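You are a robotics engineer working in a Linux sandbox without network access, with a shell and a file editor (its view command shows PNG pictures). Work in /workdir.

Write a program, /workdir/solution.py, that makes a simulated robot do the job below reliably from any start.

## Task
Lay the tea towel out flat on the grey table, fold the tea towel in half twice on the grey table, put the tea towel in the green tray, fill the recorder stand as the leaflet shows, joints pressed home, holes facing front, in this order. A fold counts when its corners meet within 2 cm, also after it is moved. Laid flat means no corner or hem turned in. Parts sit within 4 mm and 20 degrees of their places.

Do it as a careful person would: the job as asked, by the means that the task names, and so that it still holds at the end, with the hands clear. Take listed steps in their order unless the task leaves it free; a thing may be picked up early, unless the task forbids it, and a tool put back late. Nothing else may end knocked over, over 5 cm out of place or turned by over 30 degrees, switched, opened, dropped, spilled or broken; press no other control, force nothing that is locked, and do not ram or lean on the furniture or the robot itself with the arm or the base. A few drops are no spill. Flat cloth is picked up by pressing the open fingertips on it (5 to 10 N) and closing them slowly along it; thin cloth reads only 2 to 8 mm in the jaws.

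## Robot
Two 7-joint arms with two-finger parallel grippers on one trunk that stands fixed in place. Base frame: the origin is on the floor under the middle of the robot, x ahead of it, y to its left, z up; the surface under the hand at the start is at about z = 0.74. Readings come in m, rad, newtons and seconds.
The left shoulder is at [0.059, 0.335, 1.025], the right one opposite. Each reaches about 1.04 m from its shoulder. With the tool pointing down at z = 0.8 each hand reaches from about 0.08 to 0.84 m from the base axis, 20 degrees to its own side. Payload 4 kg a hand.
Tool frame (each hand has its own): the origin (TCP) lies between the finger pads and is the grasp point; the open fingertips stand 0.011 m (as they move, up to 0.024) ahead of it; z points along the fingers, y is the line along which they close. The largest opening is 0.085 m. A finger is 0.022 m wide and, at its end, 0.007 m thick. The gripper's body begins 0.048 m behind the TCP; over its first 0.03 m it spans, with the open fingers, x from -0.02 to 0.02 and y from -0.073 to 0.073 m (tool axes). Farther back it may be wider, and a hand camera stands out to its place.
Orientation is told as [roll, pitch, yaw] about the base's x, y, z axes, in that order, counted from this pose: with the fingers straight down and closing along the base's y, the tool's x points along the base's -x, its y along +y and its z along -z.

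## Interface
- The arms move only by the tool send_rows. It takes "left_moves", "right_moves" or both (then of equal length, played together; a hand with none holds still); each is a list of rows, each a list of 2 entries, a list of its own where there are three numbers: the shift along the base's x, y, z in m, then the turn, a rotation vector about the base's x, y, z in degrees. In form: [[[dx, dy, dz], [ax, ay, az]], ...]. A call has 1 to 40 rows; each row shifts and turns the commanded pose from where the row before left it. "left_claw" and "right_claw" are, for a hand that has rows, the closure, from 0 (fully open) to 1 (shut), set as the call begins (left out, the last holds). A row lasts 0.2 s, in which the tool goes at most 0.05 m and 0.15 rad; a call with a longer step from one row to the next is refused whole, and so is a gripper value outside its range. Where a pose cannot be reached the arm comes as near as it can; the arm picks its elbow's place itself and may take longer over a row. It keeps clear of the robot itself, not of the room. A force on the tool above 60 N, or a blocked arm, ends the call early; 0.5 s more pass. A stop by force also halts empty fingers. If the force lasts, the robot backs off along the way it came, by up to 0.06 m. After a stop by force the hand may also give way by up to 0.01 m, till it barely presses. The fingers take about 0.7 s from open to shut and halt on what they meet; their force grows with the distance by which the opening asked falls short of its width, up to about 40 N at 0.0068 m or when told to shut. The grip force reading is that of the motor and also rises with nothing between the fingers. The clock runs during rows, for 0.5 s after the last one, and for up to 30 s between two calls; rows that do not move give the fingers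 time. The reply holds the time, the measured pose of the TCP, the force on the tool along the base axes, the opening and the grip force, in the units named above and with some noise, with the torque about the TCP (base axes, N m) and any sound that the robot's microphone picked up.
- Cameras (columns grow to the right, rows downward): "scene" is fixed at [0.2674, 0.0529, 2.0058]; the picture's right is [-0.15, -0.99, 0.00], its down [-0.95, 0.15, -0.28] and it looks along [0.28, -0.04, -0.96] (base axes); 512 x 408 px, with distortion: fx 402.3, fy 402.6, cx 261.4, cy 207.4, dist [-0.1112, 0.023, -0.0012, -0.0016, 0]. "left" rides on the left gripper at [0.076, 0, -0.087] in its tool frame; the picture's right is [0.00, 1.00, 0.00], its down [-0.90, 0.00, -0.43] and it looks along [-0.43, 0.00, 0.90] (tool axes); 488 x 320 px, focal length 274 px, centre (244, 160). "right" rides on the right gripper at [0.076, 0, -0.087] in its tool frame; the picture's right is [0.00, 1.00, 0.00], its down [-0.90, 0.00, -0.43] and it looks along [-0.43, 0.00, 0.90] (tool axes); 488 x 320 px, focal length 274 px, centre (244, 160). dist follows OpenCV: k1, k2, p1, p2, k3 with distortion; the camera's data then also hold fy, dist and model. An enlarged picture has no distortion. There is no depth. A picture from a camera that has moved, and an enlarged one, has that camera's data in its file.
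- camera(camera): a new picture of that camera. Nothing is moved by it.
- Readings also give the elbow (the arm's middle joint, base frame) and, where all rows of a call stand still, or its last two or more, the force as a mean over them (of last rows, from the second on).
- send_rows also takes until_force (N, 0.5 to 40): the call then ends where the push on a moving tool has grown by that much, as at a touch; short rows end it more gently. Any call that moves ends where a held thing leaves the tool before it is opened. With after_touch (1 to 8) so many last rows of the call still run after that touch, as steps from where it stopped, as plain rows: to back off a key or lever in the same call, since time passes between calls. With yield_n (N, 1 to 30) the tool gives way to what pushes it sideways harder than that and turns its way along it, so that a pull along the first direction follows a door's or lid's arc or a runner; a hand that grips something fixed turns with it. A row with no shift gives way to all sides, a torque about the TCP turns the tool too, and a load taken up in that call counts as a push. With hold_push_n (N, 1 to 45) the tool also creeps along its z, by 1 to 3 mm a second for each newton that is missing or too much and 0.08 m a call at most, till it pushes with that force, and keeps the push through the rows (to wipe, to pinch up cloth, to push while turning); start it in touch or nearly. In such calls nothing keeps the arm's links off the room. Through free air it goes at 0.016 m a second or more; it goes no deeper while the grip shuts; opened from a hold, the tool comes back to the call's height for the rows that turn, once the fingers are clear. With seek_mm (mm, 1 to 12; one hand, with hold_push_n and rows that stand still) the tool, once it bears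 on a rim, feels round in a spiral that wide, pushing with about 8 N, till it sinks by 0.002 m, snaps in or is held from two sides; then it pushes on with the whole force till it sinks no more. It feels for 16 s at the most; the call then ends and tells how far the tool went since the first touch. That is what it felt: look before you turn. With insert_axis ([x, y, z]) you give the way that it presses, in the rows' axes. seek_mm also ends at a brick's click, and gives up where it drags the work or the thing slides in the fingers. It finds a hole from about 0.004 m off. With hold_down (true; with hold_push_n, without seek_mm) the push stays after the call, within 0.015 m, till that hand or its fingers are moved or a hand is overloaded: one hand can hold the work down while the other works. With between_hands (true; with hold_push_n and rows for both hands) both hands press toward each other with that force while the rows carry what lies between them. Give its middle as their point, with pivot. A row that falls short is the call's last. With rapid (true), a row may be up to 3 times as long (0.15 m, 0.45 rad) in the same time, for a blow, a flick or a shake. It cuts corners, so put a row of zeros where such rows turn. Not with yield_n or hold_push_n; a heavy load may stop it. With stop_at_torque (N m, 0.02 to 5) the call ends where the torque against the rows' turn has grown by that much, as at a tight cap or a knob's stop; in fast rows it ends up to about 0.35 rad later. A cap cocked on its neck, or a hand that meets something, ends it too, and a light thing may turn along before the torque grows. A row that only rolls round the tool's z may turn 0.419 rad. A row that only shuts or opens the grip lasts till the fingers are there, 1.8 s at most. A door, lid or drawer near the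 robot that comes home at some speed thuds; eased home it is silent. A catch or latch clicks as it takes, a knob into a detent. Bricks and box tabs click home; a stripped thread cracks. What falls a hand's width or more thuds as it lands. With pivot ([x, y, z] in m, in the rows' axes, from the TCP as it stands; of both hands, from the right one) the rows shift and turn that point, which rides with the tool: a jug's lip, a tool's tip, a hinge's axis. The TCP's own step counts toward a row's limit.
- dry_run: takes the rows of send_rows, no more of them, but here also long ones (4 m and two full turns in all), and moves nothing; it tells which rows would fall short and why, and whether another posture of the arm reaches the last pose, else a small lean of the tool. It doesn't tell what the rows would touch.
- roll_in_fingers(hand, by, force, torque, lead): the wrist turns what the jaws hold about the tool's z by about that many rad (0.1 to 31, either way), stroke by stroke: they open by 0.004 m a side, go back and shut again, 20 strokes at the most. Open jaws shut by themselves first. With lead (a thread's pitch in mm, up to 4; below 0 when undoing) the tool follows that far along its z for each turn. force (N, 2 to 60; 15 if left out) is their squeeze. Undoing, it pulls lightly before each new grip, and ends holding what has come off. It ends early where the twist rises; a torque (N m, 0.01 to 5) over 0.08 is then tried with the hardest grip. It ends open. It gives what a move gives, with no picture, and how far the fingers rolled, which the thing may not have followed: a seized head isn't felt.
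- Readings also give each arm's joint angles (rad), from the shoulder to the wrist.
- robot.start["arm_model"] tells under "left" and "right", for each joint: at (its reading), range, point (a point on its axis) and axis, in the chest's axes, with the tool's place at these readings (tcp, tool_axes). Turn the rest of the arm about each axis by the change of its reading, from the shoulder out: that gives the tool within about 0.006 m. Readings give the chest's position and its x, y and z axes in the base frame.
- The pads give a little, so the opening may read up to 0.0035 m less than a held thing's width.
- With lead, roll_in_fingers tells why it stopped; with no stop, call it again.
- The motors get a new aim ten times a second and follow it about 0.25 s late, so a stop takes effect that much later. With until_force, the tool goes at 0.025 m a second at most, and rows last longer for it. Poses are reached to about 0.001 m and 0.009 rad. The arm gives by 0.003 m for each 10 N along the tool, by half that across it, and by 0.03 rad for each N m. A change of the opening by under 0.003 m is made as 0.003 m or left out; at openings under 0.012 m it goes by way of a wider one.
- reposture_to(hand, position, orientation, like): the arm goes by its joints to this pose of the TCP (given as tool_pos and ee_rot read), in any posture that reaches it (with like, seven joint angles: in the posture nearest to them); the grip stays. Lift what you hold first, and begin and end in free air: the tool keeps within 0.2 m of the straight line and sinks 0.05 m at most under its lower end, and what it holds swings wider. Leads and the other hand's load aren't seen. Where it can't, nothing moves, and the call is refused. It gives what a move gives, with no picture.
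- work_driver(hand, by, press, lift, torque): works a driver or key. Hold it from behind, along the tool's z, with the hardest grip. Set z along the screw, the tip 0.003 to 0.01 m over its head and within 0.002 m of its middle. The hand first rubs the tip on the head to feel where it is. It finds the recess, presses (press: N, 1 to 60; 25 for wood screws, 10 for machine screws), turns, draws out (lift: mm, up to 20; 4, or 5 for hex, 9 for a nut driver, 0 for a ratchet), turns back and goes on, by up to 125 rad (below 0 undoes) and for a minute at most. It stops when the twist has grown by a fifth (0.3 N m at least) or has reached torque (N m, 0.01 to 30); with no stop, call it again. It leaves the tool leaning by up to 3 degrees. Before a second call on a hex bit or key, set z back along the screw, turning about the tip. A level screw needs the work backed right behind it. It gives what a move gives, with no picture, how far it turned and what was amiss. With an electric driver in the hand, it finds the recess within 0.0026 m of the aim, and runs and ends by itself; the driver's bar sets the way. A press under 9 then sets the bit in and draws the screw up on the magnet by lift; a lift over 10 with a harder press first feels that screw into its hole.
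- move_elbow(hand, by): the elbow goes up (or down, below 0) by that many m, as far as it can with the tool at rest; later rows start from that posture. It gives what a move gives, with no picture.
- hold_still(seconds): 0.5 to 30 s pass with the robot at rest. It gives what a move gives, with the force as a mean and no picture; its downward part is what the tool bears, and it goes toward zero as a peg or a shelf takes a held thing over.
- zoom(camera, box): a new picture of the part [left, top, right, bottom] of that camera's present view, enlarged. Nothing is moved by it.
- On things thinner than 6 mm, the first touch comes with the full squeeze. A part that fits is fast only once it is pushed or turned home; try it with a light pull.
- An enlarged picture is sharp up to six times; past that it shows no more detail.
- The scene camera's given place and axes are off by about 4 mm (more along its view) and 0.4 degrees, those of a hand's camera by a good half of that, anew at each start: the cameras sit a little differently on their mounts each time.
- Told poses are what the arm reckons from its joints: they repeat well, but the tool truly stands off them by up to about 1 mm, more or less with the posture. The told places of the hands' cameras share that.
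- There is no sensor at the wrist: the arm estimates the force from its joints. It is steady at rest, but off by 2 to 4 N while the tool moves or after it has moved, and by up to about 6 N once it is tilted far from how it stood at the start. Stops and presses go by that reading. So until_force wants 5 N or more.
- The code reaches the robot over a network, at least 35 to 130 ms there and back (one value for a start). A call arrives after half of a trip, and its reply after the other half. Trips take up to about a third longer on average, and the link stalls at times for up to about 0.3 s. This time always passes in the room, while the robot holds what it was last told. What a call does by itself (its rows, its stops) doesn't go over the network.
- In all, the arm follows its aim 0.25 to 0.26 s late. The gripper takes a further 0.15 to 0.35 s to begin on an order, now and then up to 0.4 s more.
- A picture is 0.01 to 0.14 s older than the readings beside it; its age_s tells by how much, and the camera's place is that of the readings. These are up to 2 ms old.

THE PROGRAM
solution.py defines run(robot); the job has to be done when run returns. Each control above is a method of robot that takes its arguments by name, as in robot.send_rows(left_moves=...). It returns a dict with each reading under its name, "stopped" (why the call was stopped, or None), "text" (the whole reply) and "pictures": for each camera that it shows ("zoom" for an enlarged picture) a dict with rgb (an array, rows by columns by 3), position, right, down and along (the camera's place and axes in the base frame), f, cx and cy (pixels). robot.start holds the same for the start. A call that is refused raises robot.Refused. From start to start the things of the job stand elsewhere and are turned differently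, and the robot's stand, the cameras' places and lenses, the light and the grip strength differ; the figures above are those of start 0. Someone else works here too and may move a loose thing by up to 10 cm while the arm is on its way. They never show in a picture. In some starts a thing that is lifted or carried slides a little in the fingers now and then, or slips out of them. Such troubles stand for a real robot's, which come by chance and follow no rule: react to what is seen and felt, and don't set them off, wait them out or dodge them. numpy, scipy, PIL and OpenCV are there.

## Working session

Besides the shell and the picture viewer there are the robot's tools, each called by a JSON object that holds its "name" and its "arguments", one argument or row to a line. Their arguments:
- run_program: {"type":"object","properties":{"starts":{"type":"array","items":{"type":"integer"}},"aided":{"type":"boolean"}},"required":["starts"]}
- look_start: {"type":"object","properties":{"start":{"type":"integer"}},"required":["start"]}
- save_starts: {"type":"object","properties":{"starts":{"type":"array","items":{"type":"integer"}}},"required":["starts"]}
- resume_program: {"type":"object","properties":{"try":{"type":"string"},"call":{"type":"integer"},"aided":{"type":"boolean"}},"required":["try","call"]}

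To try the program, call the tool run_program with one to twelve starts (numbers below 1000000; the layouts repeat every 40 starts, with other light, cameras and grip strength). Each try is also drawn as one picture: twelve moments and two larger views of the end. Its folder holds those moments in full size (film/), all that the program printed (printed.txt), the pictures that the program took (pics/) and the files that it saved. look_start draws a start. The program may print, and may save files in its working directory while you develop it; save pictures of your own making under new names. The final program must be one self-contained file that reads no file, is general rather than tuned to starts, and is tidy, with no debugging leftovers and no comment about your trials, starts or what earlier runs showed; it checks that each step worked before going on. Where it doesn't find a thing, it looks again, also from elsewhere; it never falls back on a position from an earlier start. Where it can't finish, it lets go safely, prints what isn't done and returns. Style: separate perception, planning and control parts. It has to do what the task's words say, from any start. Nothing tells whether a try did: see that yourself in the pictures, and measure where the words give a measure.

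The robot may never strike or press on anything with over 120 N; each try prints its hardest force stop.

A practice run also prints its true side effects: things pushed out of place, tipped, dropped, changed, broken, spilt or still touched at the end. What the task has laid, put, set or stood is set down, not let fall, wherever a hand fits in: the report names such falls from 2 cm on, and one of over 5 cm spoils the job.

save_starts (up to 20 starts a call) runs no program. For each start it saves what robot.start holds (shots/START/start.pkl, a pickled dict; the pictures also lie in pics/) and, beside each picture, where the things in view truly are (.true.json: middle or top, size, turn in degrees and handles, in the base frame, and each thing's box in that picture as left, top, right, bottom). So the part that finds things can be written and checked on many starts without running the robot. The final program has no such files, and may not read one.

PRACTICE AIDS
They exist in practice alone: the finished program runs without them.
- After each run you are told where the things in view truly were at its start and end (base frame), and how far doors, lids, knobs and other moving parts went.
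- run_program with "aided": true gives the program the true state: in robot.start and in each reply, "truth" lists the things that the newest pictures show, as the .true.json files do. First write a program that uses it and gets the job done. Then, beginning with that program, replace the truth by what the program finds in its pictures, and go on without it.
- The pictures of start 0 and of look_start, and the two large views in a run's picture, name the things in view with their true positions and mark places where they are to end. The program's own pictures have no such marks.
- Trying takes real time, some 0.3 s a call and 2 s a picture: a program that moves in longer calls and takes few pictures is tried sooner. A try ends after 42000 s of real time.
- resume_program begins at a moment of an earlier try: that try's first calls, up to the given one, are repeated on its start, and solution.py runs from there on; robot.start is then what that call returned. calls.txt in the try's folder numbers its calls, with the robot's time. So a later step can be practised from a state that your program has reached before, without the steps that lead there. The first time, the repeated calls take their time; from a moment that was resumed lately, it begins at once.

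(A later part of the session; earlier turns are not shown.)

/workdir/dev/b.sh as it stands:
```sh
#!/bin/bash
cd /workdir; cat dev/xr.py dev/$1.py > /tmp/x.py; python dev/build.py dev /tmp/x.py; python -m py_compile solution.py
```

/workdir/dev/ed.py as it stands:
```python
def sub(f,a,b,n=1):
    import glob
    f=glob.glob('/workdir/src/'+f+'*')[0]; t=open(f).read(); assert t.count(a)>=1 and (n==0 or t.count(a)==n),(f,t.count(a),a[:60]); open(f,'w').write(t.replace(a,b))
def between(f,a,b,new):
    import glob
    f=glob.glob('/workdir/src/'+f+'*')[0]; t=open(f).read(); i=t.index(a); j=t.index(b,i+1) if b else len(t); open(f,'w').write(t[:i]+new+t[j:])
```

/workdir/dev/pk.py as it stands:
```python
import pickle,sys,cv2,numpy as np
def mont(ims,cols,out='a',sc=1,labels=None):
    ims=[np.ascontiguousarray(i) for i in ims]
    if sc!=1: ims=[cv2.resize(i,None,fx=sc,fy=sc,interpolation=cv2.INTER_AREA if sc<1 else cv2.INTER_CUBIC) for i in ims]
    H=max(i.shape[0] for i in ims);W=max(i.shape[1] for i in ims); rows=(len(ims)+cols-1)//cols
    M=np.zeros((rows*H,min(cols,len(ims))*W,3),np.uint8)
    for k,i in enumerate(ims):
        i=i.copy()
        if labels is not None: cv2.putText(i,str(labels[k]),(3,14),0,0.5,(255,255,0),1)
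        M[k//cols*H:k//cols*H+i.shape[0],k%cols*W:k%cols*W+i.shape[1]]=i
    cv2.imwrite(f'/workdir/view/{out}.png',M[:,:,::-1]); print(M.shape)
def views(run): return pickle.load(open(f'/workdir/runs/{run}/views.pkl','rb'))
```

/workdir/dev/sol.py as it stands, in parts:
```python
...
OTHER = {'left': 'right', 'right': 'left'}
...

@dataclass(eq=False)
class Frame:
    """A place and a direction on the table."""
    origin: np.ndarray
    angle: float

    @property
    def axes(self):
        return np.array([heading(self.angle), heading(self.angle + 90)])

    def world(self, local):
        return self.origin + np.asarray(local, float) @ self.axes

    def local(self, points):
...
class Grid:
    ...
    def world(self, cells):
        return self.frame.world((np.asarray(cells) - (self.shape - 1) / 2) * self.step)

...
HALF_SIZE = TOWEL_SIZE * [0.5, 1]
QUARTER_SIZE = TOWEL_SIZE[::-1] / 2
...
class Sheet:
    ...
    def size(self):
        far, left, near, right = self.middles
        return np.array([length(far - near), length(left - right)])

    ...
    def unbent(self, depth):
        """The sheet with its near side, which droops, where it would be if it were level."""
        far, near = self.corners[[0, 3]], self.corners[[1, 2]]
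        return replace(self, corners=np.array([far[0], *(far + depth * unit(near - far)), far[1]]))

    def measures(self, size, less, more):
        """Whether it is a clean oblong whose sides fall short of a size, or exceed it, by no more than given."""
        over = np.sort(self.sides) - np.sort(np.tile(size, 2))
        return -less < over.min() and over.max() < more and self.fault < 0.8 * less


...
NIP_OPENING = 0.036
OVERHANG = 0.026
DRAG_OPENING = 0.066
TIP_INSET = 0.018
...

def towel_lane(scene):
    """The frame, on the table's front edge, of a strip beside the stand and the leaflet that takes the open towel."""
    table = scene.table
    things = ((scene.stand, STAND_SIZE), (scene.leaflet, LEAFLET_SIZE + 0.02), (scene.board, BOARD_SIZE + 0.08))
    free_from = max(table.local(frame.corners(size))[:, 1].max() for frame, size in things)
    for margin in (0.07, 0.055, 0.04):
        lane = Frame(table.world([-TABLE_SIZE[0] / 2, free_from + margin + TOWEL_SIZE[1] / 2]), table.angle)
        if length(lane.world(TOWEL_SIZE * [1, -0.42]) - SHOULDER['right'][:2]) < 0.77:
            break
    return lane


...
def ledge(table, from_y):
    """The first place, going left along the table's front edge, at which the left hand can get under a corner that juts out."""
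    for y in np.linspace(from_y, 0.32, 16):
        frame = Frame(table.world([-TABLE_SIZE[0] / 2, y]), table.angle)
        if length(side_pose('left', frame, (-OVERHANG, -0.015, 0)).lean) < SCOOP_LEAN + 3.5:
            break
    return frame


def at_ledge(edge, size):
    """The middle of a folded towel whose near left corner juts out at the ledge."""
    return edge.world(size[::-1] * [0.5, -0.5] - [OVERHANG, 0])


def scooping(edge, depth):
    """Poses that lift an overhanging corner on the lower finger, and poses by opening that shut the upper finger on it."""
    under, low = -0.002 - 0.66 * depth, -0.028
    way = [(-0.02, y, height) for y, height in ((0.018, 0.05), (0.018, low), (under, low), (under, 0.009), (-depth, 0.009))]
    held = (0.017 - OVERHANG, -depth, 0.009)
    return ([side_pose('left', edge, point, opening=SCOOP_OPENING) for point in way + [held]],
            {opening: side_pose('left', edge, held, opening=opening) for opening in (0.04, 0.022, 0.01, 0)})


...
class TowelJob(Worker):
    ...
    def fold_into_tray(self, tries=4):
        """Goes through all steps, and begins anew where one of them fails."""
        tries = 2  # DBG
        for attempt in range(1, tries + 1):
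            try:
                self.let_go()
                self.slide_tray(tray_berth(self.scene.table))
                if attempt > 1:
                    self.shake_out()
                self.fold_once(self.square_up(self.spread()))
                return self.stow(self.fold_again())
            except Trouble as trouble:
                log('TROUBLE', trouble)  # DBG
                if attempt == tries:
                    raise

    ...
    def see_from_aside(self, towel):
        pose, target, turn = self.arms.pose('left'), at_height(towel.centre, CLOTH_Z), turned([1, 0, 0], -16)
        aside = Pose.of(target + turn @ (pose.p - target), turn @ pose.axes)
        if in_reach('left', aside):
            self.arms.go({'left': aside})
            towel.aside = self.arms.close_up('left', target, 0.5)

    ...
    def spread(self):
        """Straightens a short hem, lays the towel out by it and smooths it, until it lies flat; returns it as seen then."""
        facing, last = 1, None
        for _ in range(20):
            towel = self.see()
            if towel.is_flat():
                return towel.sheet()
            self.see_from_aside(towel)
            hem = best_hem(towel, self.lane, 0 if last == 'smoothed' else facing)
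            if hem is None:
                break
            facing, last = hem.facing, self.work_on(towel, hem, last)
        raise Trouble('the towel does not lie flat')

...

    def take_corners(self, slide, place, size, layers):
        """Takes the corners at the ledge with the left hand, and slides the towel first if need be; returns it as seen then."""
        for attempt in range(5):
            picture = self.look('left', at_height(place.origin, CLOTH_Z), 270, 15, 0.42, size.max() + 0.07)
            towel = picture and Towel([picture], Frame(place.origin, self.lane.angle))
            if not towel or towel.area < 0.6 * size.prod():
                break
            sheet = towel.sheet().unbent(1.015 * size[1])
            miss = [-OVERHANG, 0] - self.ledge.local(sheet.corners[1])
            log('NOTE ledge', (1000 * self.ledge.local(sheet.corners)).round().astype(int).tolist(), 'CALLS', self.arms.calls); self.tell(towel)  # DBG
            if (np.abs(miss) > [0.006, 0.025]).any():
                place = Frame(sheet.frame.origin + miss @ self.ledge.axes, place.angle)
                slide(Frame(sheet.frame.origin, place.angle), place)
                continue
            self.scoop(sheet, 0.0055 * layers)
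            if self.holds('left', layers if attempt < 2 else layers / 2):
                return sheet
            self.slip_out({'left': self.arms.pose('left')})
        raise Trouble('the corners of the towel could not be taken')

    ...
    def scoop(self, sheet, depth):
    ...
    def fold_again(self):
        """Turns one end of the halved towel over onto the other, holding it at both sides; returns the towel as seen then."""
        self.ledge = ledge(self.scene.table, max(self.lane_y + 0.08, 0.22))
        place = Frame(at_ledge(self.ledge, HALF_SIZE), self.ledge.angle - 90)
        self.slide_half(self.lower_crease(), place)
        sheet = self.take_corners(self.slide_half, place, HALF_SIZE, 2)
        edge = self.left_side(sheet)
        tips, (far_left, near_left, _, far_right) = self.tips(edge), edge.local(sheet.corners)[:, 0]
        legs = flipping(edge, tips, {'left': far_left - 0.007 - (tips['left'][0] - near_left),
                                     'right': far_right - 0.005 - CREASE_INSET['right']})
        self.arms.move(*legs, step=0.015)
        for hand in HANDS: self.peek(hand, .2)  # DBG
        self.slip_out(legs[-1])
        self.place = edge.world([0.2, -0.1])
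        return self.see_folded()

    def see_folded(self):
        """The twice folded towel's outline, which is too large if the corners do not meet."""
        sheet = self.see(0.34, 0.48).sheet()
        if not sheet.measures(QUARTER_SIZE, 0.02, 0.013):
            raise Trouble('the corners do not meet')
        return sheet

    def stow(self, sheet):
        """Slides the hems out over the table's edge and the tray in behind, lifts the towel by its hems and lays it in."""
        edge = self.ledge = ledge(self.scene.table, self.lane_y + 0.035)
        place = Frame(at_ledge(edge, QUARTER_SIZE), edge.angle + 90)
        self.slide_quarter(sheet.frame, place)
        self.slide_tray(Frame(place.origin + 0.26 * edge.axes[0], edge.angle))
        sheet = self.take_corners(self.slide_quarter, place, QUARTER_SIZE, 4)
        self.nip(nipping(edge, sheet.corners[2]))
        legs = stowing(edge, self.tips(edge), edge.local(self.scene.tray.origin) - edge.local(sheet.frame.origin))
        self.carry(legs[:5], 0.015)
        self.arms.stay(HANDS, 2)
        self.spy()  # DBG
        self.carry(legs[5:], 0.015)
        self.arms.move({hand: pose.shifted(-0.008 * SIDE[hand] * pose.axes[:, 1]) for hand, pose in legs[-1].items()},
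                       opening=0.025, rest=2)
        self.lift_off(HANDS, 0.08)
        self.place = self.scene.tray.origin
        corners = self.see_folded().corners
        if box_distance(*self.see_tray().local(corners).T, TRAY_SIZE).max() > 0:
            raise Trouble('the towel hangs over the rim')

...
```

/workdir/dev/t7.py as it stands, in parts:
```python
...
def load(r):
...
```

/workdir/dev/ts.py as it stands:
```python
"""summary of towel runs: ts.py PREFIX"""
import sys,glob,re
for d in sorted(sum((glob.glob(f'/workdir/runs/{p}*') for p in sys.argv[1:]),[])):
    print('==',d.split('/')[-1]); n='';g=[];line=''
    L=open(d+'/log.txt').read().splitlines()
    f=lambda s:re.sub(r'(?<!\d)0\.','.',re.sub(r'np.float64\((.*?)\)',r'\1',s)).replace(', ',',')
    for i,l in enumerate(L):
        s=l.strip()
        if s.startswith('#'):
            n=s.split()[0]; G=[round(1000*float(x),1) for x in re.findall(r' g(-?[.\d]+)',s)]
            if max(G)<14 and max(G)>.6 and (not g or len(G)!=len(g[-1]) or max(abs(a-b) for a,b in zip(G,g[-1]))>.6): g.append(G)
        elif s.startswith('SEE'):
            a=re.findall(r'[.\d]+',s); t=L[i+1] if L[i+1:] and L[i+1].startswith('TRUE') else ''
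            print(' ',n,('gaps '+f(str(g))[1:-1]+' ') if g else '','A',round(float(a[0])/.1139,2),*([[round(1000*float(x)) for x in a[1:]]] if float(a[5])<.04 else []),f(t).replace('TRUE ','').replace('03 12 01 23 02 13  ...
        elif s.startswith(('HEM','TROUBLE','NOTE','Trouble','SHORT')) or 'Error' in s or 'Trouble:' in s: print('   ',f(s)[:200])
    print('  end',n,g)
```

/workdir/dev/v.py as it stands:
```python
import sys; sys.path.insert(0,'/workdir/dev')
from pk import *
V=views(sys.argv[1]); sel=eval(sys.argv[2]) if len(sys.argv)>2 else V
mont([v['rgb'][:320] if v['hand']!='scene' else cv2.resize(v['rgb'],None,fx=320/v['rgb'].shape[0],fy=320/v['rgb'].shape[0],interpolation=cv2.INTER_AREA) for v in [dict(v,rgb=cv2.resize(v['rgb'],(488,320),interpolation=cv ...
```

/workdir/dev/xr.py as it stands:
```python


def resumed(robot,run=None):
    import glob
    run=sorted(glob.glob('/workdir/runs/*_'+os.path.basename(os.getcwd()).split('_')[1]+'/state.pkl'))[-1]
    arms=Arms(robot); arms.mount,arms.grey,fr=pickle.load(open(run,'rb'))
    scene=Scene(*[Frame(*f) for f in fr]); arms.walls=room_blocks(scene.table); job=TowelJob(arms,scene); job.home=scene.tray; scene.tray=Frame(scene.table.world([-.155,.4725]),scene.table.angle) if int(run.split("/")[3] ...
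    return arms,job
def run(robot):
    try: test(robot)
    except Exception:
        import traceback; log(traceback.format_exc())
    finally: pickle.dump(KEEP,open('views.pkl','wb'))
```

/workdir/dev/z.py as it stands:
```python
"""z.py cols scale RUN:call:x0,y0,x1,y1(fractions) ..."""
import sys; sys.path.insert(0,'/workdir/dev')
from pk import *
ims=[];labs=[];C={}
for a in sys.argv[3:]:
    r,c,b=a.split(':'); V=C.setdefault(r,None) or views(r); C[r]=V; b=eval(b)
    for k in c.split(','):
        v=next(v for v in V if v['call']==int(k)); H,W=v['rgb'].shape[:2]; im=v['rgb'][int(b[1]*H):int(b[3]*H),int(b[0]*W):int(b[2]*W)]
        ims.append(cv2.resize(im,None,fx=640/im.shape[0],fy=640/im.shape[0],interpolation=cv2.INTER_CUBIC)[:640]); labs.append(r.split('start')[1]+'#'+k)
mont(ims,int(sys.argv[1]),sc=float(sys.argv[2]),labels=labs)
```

View /workdir/view/a.png

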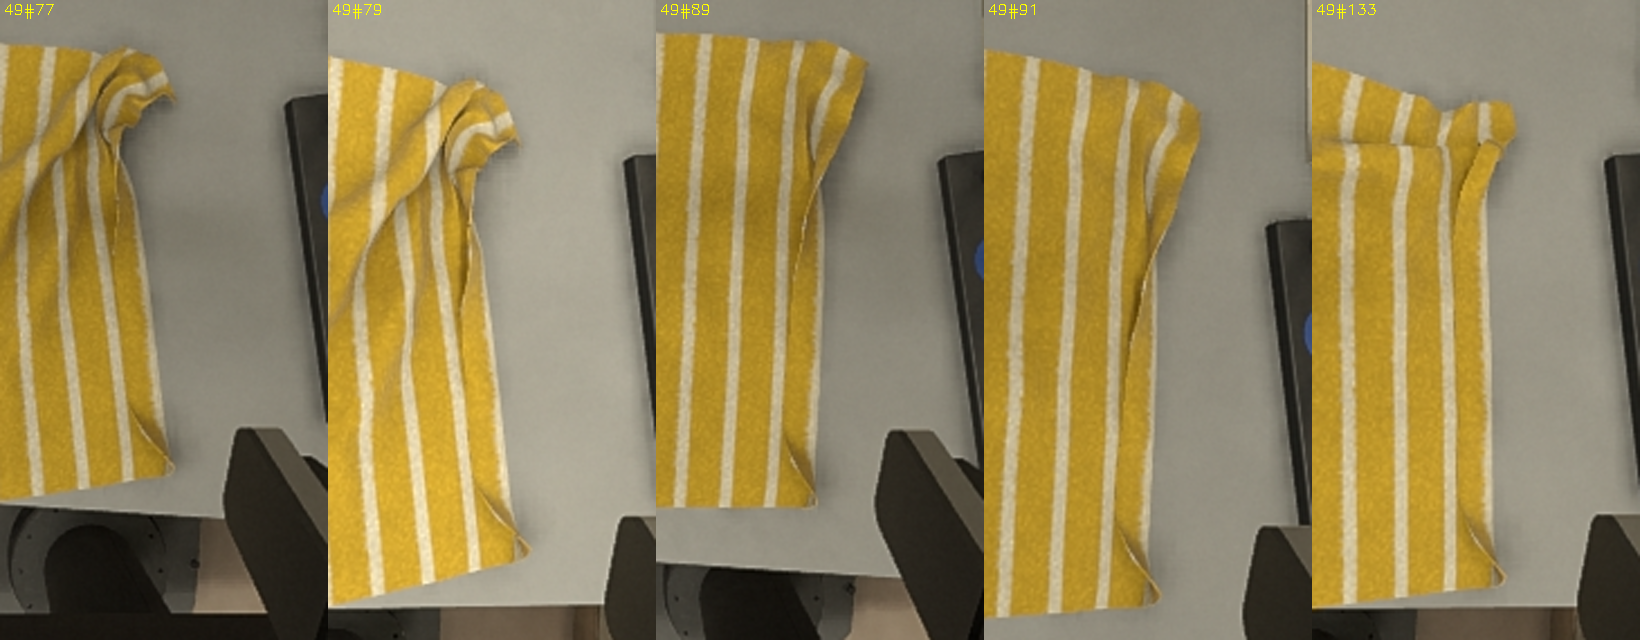

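```bash
cd /workdir && python dev/ts.py 073_start9 | head -12 | cut -c1-150; grep -A1 -E "^   #(12[4-9]|13[0-9]|14[0-9]) " runs/090_start65/log.txt | sed -E 's/ e\[[^]]*\]//g; s/ F\[[^]]*\]//g; s/0\././g; s/, /,/g' | awk '/#/{printf "%s", $0; next} /C/{print}' | cut -c1-230 | sed -n '4,18p'; python - <<'E'
import pickle
for r in ('073_start9',):
    K=pickle.load(open(f'/workdir/runs/{r}/views.pkl','rb'))
    print([(k['call'],k['hand'][0]) for k in K if 30<k['call']<110])
K=pickle.load(open(f'/workdir/runs/090_start49/views.pkl','rb'))
print([(k['call'],k['hand'][0]) for k in K if 330<k['call']<450])
E
```

```text
== 073_start9
  #36 gaps [2.7]  A 0.22 [153, 220, 181, 114, 33, 65] open .24 top .812 [156,194,73,235,237,93]
    HEM 1 None x .3 63 [(-37,.67,.41),(127,.54,.52)] 135 True off [2,1]
  #47  A 0.29 open .31 top .795 [303,153,69,287,160,234]
    HEM 1 straightened x .33 -1 [(231,.82,.77),(109,.27,.29)] 135 True off [2,2]
  #75 gaps [8.8,8.8],[2.3,2.7],[10.5,10.7]  A 0.78 open .8 top .773 [396,314,263,266,452,428]
    HEM 1 laid x .37 -3 [(223,.82,.8),(106,.39,.17)] 135 True off [1,2]
  #86  A 0.91 [291, 391, 242, 384, 18, 36] open .91 top .773 [396,365,264,288,486,452]
    HEM -1 smoothed x .03 4 [(-49,.8,.81),(41,.8,.79)] 225 True off [2,14]
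  #100  A 0.99 [289, 389, 293, 386, 6, 1] open .98 top .752 [394,382,289,289,482,485]
  #123 gaps [11.5,12.0],[2.7,2.7]  A 0.5 [293, 192, 297, 194, 5, 0] open .53 top .747 [3,4,289,295,293,291]
  #133  A 0.51 [192, 300, 193, 294, 5, 1] open .52 top .747 [2,4,290,296,295,291]
   #127 t278 l<[.4517,.2951,.7593] y187 l0@97> g.067 r<[.2239,.1896,.7719] y187 l0@142> g.0029        C [[483,399,5],[194,361,-11],[196,361,-24],[476,396,1],.764]
   #128 t279 l<[.4504,.2955,.8162] y187 l0@97> g.0659        C [[483,398,6],[194,361,-11],[196,361,-24],[476,396,1],.764]
   #129 t284 l<[.347,.3318,1.0482] y270 l10@89> g.0853        C [[483,398,6],[194,361,-11],[196,361,-24],[476,396,1],.764]
   #131 t289 l<[.1949,.3764,.8249] y187 l46@-83> g.0601        C [[483,398,6],[194,361,-11],[196,360,-24],[476,396,1],.764]
   #132 t292 l<[.199,.3527,.7478] y186 l50@-84> g.0601        C [[483,398,6],[195,361,-11],[196,361,-24],[476,396,1],.764]
   #134 t295 l<[.2094,.3525,.7854] y186 l51@-84> g.0601        C [[483,398,6],[192,356,16],[187,354,12],[476,396,1],.764]
   #136 t296 l<[.2088,.3603,.7792] y187 l49@-83> g.04        C [[483,398,6],[191,356,15],[186,353,11],[476,396,1],.764]
   #137 t297 l<[.2069,.3667,.7739] y186 l47@-83> g.022        C [[483,398,6],[191,355,14],[185,352,10],[476,396,1],.764]
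   #138 t299 l<[.2078,.371,.7703] y187 l46@-84> g.0101        C [[483,398,6],[191,356,11],[187,357,-3],[476,396,1],.764]
   #139 t300 l<[.2061,.3735,.7665] y187 l45@-83> g.0022        C [[483,398,6],[190,357,10],[184,353,0],[476,396,1],.764]
   #141 t307 l<[.4557,.4018,.7753] y363 l45@-83> g.0014 r<[.4795,.2062,.7768] y11 l40@97> g.0029        C [[484,398,4],[476,388,20],[471,360,7],[477,396,1],.785]
   #144 t309 l<[.4566,.3972,.7804] y363 l45@-83> g.0155 r<[.4781,.2103,.7811] y11 l40@96> g.0158        C [[483,397,5],[476,388,21],[471,360,7],[477,395,1],.782]
   #145 t310 l<[.4536,.4232,.7879] y363 l45@-83> g.0155 r<[.4811,.1845,.7898] y11 l40@98> g.0158        C [[483,398,2],[476,397,9],[478,376,4],[477,396,1],.772]
   #146 t312 l<[.4467,.4787,.8447] y363 l45@-83> g.0155 r<[.4878,.1334,.85] y11 l40@97> g.0158        C [[483,398,2],[476,397,9],[478,376,4],[477,396,1],.772]
   #147 t316 l<[.4478,.4789,.8452] y270 l0@-153> g.0155 r<[.4878,.1335,.8508] y90 l0@-63> g.0158        C [[483,398,2],[476,397,9],[478,376,4],[477,396,1],.772]
[(35, 'l'), (37, 'l'), (39, 'l'), (48, 'l'), (50, 'l'), (64, 's'), (76, 'l'), (78, 'l'), (87, 'l'), (89, 'l'), (101, 'l')]
[(337, 's'), (349, 'l'), (351, 'l'), (360, 'l'), (362, 'l'), (364, 'l'), (376, 'l'), (378, 'l'), (380, 'l'), (394, 's'), (407, 'l'), (409, 'l'), (411, 'l'), (424, 's'), (434, 'l'), (436, 'l'), (438, 'l'), (445, 'l'), (447, 'l')]
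```

```bash
cd /workdir && python dev/z.py 2 0.8 090_start65:152,157:.2,.15,.8,.75 090_start65:142:0,0,.7,.8 090_start65:143:.3,0,1,.8; sed -n '/def like/,/^def /p' src/10_picture.py | head -40
```

```text
(1024, 1564, 3)
    def like(self, colour):
        if colour not in self.maps:
            self.maps[colour] = likeness(colour, self.tones)
        return self.maps[colour]

    def pixels(self, points):
        seen = (np.asarray(points, float) - self.position) @ self.axes.T
        return self.centre + self.f * seen[..., :2] / np.maximum(seen[..., 2:], 1e-3)

    def rays(self, pixels):
        return unit(at_height((np.asarray(pixels, float) - self.centre) / self.f, 1.0) @ self.axes)

    def on_plane(self, pixels, z):
        rays = self.rays(pixels)
        return self.position + rays * ((z - self.position[2]) / rays[..., 2:])

    def shows(self, pixels):
        """Which pixels lie in the picture and clear of the open fingers."""
        inside = ((pixels >= 1) & (pixels <= np.array(self.rgb.shape[1::-1]) - 2)).all(-1)
        side, down = np.moveaxis((pixels - self.centre) / self.f, -1, 0)
        return inside & ~((np.abs(side) > 0.32) & (down > 0.11))

    def sample(self, image, points):
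        """The image's values at a two-dimensional array of points, and which of them are seen."""
        pixels = self.pixels(points).astype(np.float32)
        values = cv2.remap(image.astype(np.float32), pixels[..., 0], pixels[..., 1], cv2.INTER_LINEAR,
                           borderMode=cv2.BORDER_REPLICATE)
        return values, self.shows(pixels)


class Grid:
    """A raster on the table; rows run along the frame's x, columns along its y."""

    def __init__(self, frame, size, step):
        self.frame, self.step = frame, step
        self.shape = np.round(np.asarray(size) / step).astype(int)
        self.points = self.world(np.stack(np.indices(self.shape), -1))

    def world(self, cells):
        return self.frame.world((np.asarray(cells) - (self.shape - 1) / 2) * self.step)
```

View /workdir/view/a.png

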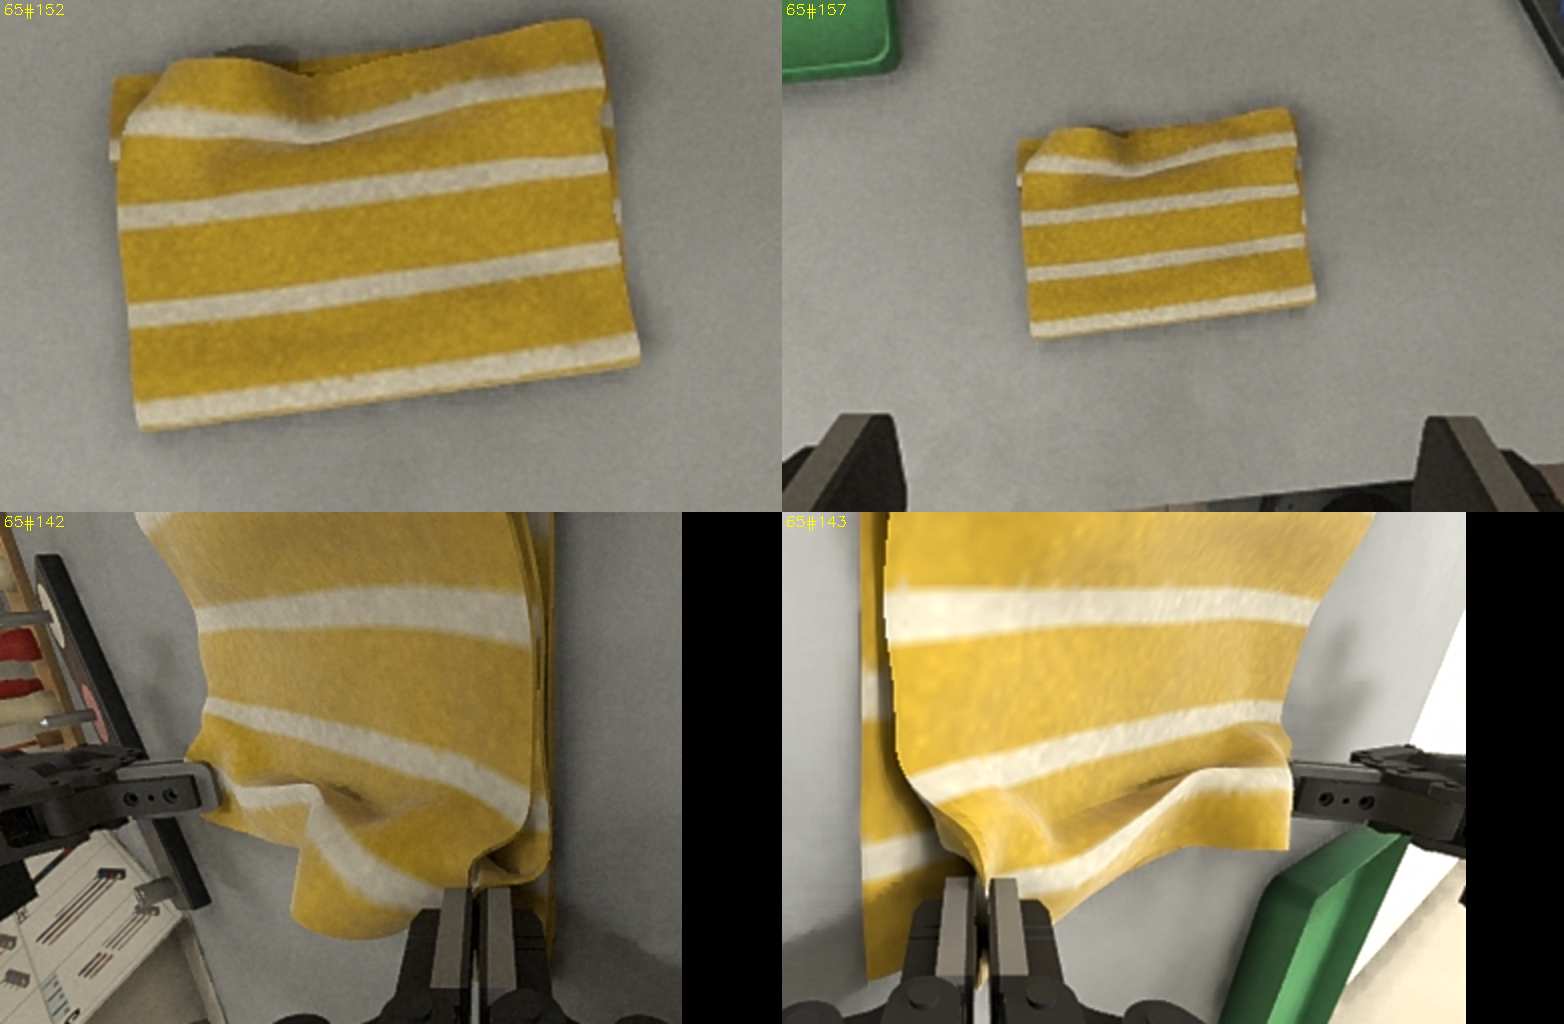

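```bash
cd /workdir && python - <<'E'
import sys; sys.path.insert(0,'dev')
from ed import *
sub('60','OVERHANG = 0.026\n','')
sub('60','''def towel_lane(scene):''','''@dataclass(eq=False)
class Stack:
    """The folded towel: how far it may jut out over the table's edge, and how deep its corners are gripped there."""
    size: np.ndarray
    layers: int
    overhang: float
    depth: float


HALF, QUARTER = Stack(HALF_SIZE, 2, 0.021, 0.018), Stack(QUARTER_SIZE, 4, 0.026, 0.022)


def towel_lane(scene):''')
sub('60','(-OVERHANG, -0.015, 0)','(-QUARTER.overhang, -0.015, 0)')
sub('60','def at_ledge(edge, size):','def at_ledge(edge, stack):')
sub('60','edge.world(size[::-1] * [0.5, -0.5] - [OVERHANG, 0])','edge.world(stack.size[::-1] * [0.5, -0.5] - [stack.overhang, 0])')
sub('60','held = (0.017 - OVERHANG, -depth, 0.009)','held = (-0.008, -depth, 0.009)')
sub('80','def take_corners(self, slide, place, size, layers):','def take_corners(self, slide, place, stack):')
sub('80','0.42, size.max() + 0.07)','0.42, stack.size.max() + 0.07)')
sub('80','0.6 * size.prod()','0.6 * stack.size.prod()')
sub('80','unbent(1.015 * size[1])','unbent(1.015 * stack.size[1])')
sub('80','[-OVERHANG, 0]','[-stack.overhang, 0]')
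sub('80','[0.006, 0.025]','[0.005, 0.025]')
sub('80','self.scoop(sheet, 0.0055 * layers)','self.scoop(sheet, stack.depth)')
sub('80',"layers if attempt < 2 else layers / 2","stack.layers if attempt < 2 else stack.layers / 2")
sub('80','at_ledge(self.ledge, HALF_SIZE)','at_ledge(self.ledge, HALF)')
sub('80','place, HALF_SIZE, 2)','place, HALF)')
sub('80','at_ledge(edge, QUARTER_SIZE)','at_ledge(edge, QUARTER)')
sub('80','place, QUARTER_SIZE, 4)','place, QUARTER)')
sub('80',"0 if last == 'smoothed' else facing","-facing if last == 'smoothed' else facing")
sub('80','sheet.measures(QUARTER_SIZE, 0.02, 0.013)','sheet.measures(QUARTER_SIZE, 0.032, 0.018)')
sub('80','''            self.see_from_aside(towel)
''','''            if _ == 9: break  # DBG
            self.see_from_aside(towel)
''')
sub('80','tries = 2  # DBG','tries = 1  # DBG')
E
grep -n OVERHANG src/*
dev/b.sh x3
```

```text
(no output)
```

{"name": "run_program", "arguments": {
  "starts": [49,65],
  "aided": true
}}

```text
start 49: the program ran to its end; ended at 516 s after 244 calls; force stops 0; side effects: none; picture: runs/091_start49/film.png
truly, at the start (base frame, m): tea towel middle [0.536, 0.098, 0.762], its own corners [[0.444, 0.037, 0.75], [0.486, 0.097, 0.741], [0.679, 0.073, 0.741], [0.475, 0.19, 0.741]], 24% lying open; grey table top [0.594, 0.045, 0.74], turned -94.0 degrees; towel tray top [0.505, 0.41, 0.744], turned -123.0 degrees; recorder stand middle [0.486, -0.129, 0.765], turned -83.0 degrees; cleaning rod middle [0.602, -0.411, 0.855], turned -91.0 degrees; cream foot joint middle [0.409, -0.345, 0.781], turned -91.0 degrees; red foot joint middle [0.352, -0.394, 0.781], turned 139.0 degrees; blue foot joint middle [0.345, -0.344, 0.781], turned -91.0 degrees;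 cream middle joint middle [0.471, -0.415, 0.835], turned -91.0 degrees; cream head joint middle [0.537, -0.348, 0.811], turned -91.0 degrees; red middle joint middle [0.535, -0.416, 0.835], turned -91.0 degrees; red head joint middle [0.473, -0.347, 0.811], turned -91.0 degrees; blue middle joint middle [0.601, -0.35, 0.835], turned -91.0 degrees; blue head joint middle [0.407, -0.413, 0.811], turned -91.0 degrees; drying board middle [0.472, -0.381, 0.759], turned -91.0 degrees; leaflet middle [0.762, -0.326, 0.873], turned -90.0 degrees
truly, at the end (base frame, m): tea towel middle [0.506, 0.425, 0.747], its own corners [[0.48, 0.538, 0.746], [0.479, 0.538, 0.75], [0.466, 0.535, 0.75], [0.476, 0.535, 0.745]], 27% lying open; grey table top [0.594, 0.045, 0.74], turned -94.0 degrees; towel tray top [0.505, 0.409, 0.744], turned -123.0 degrees; recorder stand middle [0.486, -0.129, 0.765], turned -83.0 degrees; cleaning rod middle [0.602, -0.411, 0.855], turned -91.0 degrees; cream foot joint middle [0.409, -0.345, 0.781], turned -91.0 degrees; red foot joint middle [0.352, -0.394, 0.781], turned 139.0 degrees; blue foot joint middle [0.345, -0.344, 0.781], turned -91.0 degrees; cream middle joint middle [0.471, -0.415, 0.835], turned -91.0 degrees; cream head joint middle [0.537, -0.348, 0.811], turned -91.0 degrees; red middle joint middle [0.535, -0.416, 0.835], turned -91.0 degrees; red head joint middle [0.473, -0.347, 0.811], turned -91.0 degrees; blue middle joint middle [0.601, -0.35, 0.835], turned -91.0 degrees; blue head joint middle [0.407, -0.413, 0.811], turned -91.0 degrees; drying board middle [0.472, -0.381, 0.759], turned -91.0 degrees; green tray middle [0.505, 0.409, 0.755], turned -123.0 degrees

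start 65: the program ran to its end; ended at 302 s after 143 calls; force stops 0; side effects: none; picture: runs/091_start65/film.png
truly, at the start (base frame, m): tea towel middle [0.573, 0.159, 0.758], its own corners [[0.469, 0.091, 0.741], [0.55, 0.147, 0.741], [0.727, 0.188, 0.741], [0.507, 0.22, 0.741]], 30% lying open; grey table top [0.568, 0.114, 0.74], turned -84.0 degrees; towel tray top [0.467, 0.432, 0.744], turned -72.0 degrees; recorder stand middle [0.536, -0.023, 0.765], turned -61.0 degrees; cleaning rod middle [0.618, -0.34, 0.855], turned -96.0 degrees; cream foot joint middle [0.431, -0.258, 0.781], turned -96.0 degrees; red foot joint middle [0.36, -0.319, 0.781], turned -96.0 degrees; blue foot joint middle [0.367, -0.251, 0.781], turned -96.0 degrees; cream middle joint middle [0.487, -0.332, 0.835], turned -96.0 degrees; cream head joint middle [0.558, -0.271, 0.811], turned -96.0 degrees; red middle joint middle [0.551, -0.339, 0.835], turned -96.0 degrees; red head joint middle [0.494, -0.264, 0.811], turned -96.0 degrees; blue middle joint middle [0.622, -0.278, 0.835], turned -96.0 degrees; blue head joint middle [0.424, -0.325, 0.811], turned -96.0 degrees; drying board middle [0.491, -0.298, 0.759], turned -96.0 degrees; green tray middle [0.467, 0.432, 0.755], turned -72.0 degrees
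truly, at the end (base frame, m): tea towel middle [0.476, 0.26, 0.749], its own corners [[0.284, 0.325, 0.741], [0.35, 0.242, 0.741], [0.691, 0.176, 0.741], [0.535, 0.335, 0.756]], 48% lying open; grey table top [0.568, 0.114, 0.74], turned -84.0 degrees; towel tray top [0.467, 0.432, 0.744], turned -72.0 degrees; recorder stand middle [0.536, -0.023, 0.765], turned -61.0 degrees; cleaning rod middle [0.618, -0.34, 0.855], turned -96.0 degrees; cream foot joint middle [0.431, -0.258, 0.781], turned -96.0 degrees; red foot joint middle [0.36, -0.319, 0.781], turned -96.0 degrees; blue foot joint middle [0.367, -0.251, 0.781], turned -96.0 degrees; cream middle joint middle [0.487, -0.332, 0.835], turned -96.0 degrees; cream head joint middle [0.558, -0.271, 0.811], turned -96.0 degrees; red middle joint middle [0.551, -0.339, 0.835], turned -96.0 degrees; red head joint middle [0.494, -0.264, 0.811], turned -96.0 degrees; blue middle joint middle [0.622, -0.278, 0.835], turned -96.0 degrees; blue head joint middle [0.424, -0.325, 0.811], turned -96.0 degrees; green tray middle [0.467, 0.432, 0.755], turned -72.0 degrees; drying board middle [0.491, -0.298, 0.759], turned -96.0 degrees
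```

```bash
cd /workdir; python dev/ts.py 091
```

```text
== 091_start49
  #37 gaps [3.2]  A 0.23 [154, 220, 182, 117, 33, 66] open .24 top .812 [156,194,73,235,237,93]
    HEM 1 None True x .3 65 [(-35,.72),(125,.87)] False off [1,1]
  #48  A 0.29 open .31 top .795 [306,154,68,289,162,238]
    HEM 1 straightened True x .33 -1 [(232,.86),(105,.58)] True off [0,2]
  #76 gaps [10.5,9.5],[2.5,2.7],[10.0,10.0]  A 0.94 [254, 394, 298, 375, 17, 2] open .92 top .767 [396,369,294,272,480,471]
    HEM 1 laid True x .39 -1 [(218,.86),(116,.82)] True off [1,1]
  #90  A 1.0 [288, 392, 292, 387, 6, 11] open .97 top .751 [395,391,288,289,496,481]
  #100  A 1.02 [293, 392, 295, 390, 5, 1] open 1.0 top .747 [396,393,294,295,495,490]
    NOTE ledge [[275,6],[-22,1],[-27,-192],[269,-190]] CALLS 126
  #125 gaps [11.2,11.5],[2.7,2.7],[2.7]  A 0.5 [196, 298, 193, 291, 24, 6] open .5 top .763 [3,7,293,296,299,290]
  #145 gaps [10.5],[2.7],[2.7,2.7]  A 0.24 [195, 141, 198, 138, 3, 1] open .26 top .762 [3,2,4,5,4,3]
    NOTE ledge [[170,-4],[-28,-2],[-27,-146],[171,-146]] CALLS 166
  #165 gaps [2.7]  A 0.25 [142, 192, 144, 201, 3, 5] open .26 top .76 [5,2,5,9,6,7]
    NOTE ledge [[172,-5],[-25,2],[-27,-141],[170,-147]] CALLS 185
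  #184 gaps [10.5],[4.0]  A 0.25 [142, 193, 143, 202, 3, 3] open .26 top .757 [5,3,4,9,6,7]
    NOTE ledge [[173,-5],[-24,5],[-29,-138],[169,-148]] CALLS 201
  #200 gaps [10.5],[4.0]  A 0.25 [142, 193, 143, 202, 3, 2] open .26 top .754 [5,3,4,8,7,6]
  #230 gaps [10.5],[4.0],[11.5],[2.7],[4.0,2.5]  A 0.25 [141, 204, 149, 194, 12, 10] open .26 top .766 [6,13,4,11,16,7]
    NOTE []
  end #243 [[2.7]]
== 091_start65
  #37 gaps [2.9]  A 0.29 [146, 195, 150, 268, 28, 30] open .3 top .802 [134,181,98,222,275,84]
    HEM 1 None True x .38 75 [(-3,.39),(152,.86)] False off [4,1]
  #50  A 0.33 [221, 156, 342, 136, 33, 52] open .34 top .795 [342,95,116,285,183,247]
    HEM 1 straightened left x .34 2 [(251,.73),(116,.5)] True off [5,4]
  #82 gaps [10.8,10.4],[3.2,4.0],[10.8,10.1]  A 0.55 [230, 326, 160, 312, 35, 18] open .56 top .776 [356,263,148,243,405,285]
    HEM 1 laid True x .34 2 [(227,.64),(118,.64)] True off [9,2]
  #93  A 0.7 open .71 top .778 [362,335,148,287,463,325]
    HEM -1 smoothed right x .06 4 [(-38,.89),(54,.86)] True off [0,69]
  #104  A 0.76 [293, 382, 151, 380, 37, 68] open .77 top .775 [389,337,150,291,463,357]
    HEM -1 pulled right x .01 18 [(-23,.86),(64,.86)] False off [1,67]
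  #115  A 0.72 open .72 top .777 [365,306,165,256,453,305]
    HEM -1 shifted left x .06 20 [(-21,.89),(72,-.32)] True off [2,67]
  #126  A 0.71 open .71 top .778 [366,306,161,257,451,307]
    HEM -1 pulled right x .05 21 [(-22,.88),(72,.84)] True off [2,57]
    TROUBLE there is no clear way for the hand
    NOTE ['the towel does not lie folded in the tray (there is no clear way for the hand)']
  end #142 [[2.9]]
```

```bash
cd /workdir && cp solution.py dev/sol_091.py; python - <<'E'
import pickle
for r in ('091_start49','091_start65'):
    K=pickle.load(open(f'/workdir/runs/{r}/views.pkl','rb'))
    print(' '.join(f"{k['call']}{k['hand'][0]}" for k in K if 36<k['call']))
E
python dev/v.py 091_start65 "[v for v in V if v['call']>45][:12]" 4 0.85; cp view/a.png view/b.png; python dev/v.py 091_start49 "[v for v in V if v['call']>195][:12]" 4 0.85; grep -A1 -E "^   #(20[2-9]|21[0-9]|22[0-9]) " runs/091_start49/log.txt | sed -E 's/ e\[[^]]*\]//g; s/ F\[[^]]*\]//g; s/0\././g; s/, /,/g' | awk '/#/{printf "%s", $0; next} /C/{print}' | cut -c1-230
```

```text
38l 40l 49l 51l 65s 77l 79l 91l 101l 111l 112r 126l 129l 131l 136l 138l 139r 146l 156l 164l 166l 169l 171l 176l 185l 188l 190l 195l 201l 204l 206l 211l 219r 224s 231l 233l 236l 244l
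38l 40l 51l 57l 71s 83l 85l 94l 96l 105l 109l 116l 118l 125l 127l 132l 135l 143l
(816, 1660, 3)
(816, 1660, 3)
   #202 t438 l<[.2711,.2915,.8248] y176 l45@-94> g.0605        C [[274,284,-5],[271,282,-2],[268,282,-1],[274,279,-7],.754]
   #203 t442 l<[.2707,.2612,.7471] y176 l49@-94> g.0605        C [[274,284,-5],[271,282,-2],[268,282,-1],[274,279,-7],.754]
   #205 t444 l<[.2813,.2548,.7847] y176 l50@-94> g.0605        C [[283,273,34],[279,270,37],[274,269,40],[284,270,27],.78]
   #207 t446 l<[.2815,.2632,.7798] y176 l48@-94> g.0405        C [[280,274,33],[277,272,35],[272,271,38],[283,271,27],.778]
   #208 t447 l<[.2824,.2684,.7741] y176 l46@-94> g.0225        C [[280,272,34],[277,270,36],[273,269,39],[282,269,27],.779]
   #209 t448 l<[.2827,.2731,.7694] y176 l45@-94> g.0105        C [[279,275,31],[276,273,33],[272,273,35],[282,271,25],.775]
   #210 t449 l<[.2824,.2764,.7673] y176 l45@-94> g.004        C [[279,279,28],[276,278,29],[272,279,30],[281,274,23],.77]
   #212 t455 r<[.2665,.0758,.8337] y86 l0@86> g.036        C [[279,279,28],[276,278,29],[272,279,30],[281,274,23],.77]
   #213 t457 r<[.2662,.156,.7744] y86 l0@0> g.036        C [[279,279,28],[276,278,29],[272,279,30],[281,274,23],.77]
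   #214 t458 r<[.2669,.1566,.7677] y86 l0@14> g.036 8        C [[279,279,28],[276,278,29],[272,279,30],[281,274,23],.77]
   #215 t460 r<[.2737,.1565,.768] y86 l1@34> g.0235 8        C [[279,279,28],[276,278,29],[272,279,30],[281,274,23],.77]
   #216 t461 r<[.2763,.157,.7688] y86 l0@41> g.0115 8        C [[279,279,28],[276,278,29],[272,279,30],[281,274,23],.77]
   #217 t462 r<[.2802,.1587,.7689] y86 l0@86> g.0027 8        C [[278,278,28],[275,278,29],[272,278,30],[281,274,23],.77]
   #218 t462 r<[.285,.1549,.7775] y86 l0@176> g.0025        C [[279,279,28],[276,278,29],[272,279,30],[281,274,23],.77]
   #220 t471 l<[.7091,.2414,1.0056] y254 l34@-84> g.004 r<[.6912,.1285,.9912] y86 l36@-4> g.0025        C [[707,239,269],[707,237,270],[707,235,273],[707,237,263],1.013]
   #221 t472 l<[.738,.239,1.0054] y254 l34@-82> g.004 r<[.7184,.126,.9886] y86 l40@-4> g.0025        C [[736,237,269],[736,234,270],[736,233,273],[736,235,263],1.013]
   #222 t473 l<[.7381,.2388,1.0056] y254 l34@-82> g.004 r<[.7189,.1261,.9893] y86 l40@-4> g.0025        C [[736,237,269],[736,234,270],[736,233,273],[736,234,263],1.013]
   #225 t478 l<[.5408,.2522,.7868] y176 l33@-93> g.004 r<[.5437,.1379,.7873] y86 l0@-60> g.0025        C [[538,254,48],[534,253,48],[530,254,50],[540,251,42],.79]
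   #226 t480 l<[.5427,.2579,.7807] y176 l33@-94> g.0248 r<[.5363,.139,.7875] y86 l0@-60> g.0253        C [[539,267,40],[537,265,42],[525,261,38],[542,264,33],.782]
   #227 t481 l<[.5456,.3021,.8485] y176 l33@-94> g.0248 r<[.537,.1394,.8669] y86 l0@-49> g.0253        C [[533,280,6],[531,279,10],[521,270,10],[531,274,5],.766]
   #228 t483 l<[.5447,.3894,.848] y176 l33@-94> g.0248        C [[533,280,6],[531,279,10],[521,270,10],[531,274,5],.766]
   #229 t488 r<[.4195,-.3707,1.0999] y180 l0@-90> g.0253        C [[533,280,6],[531,279,10],[521,270,10],[531,274,5],.766]
```

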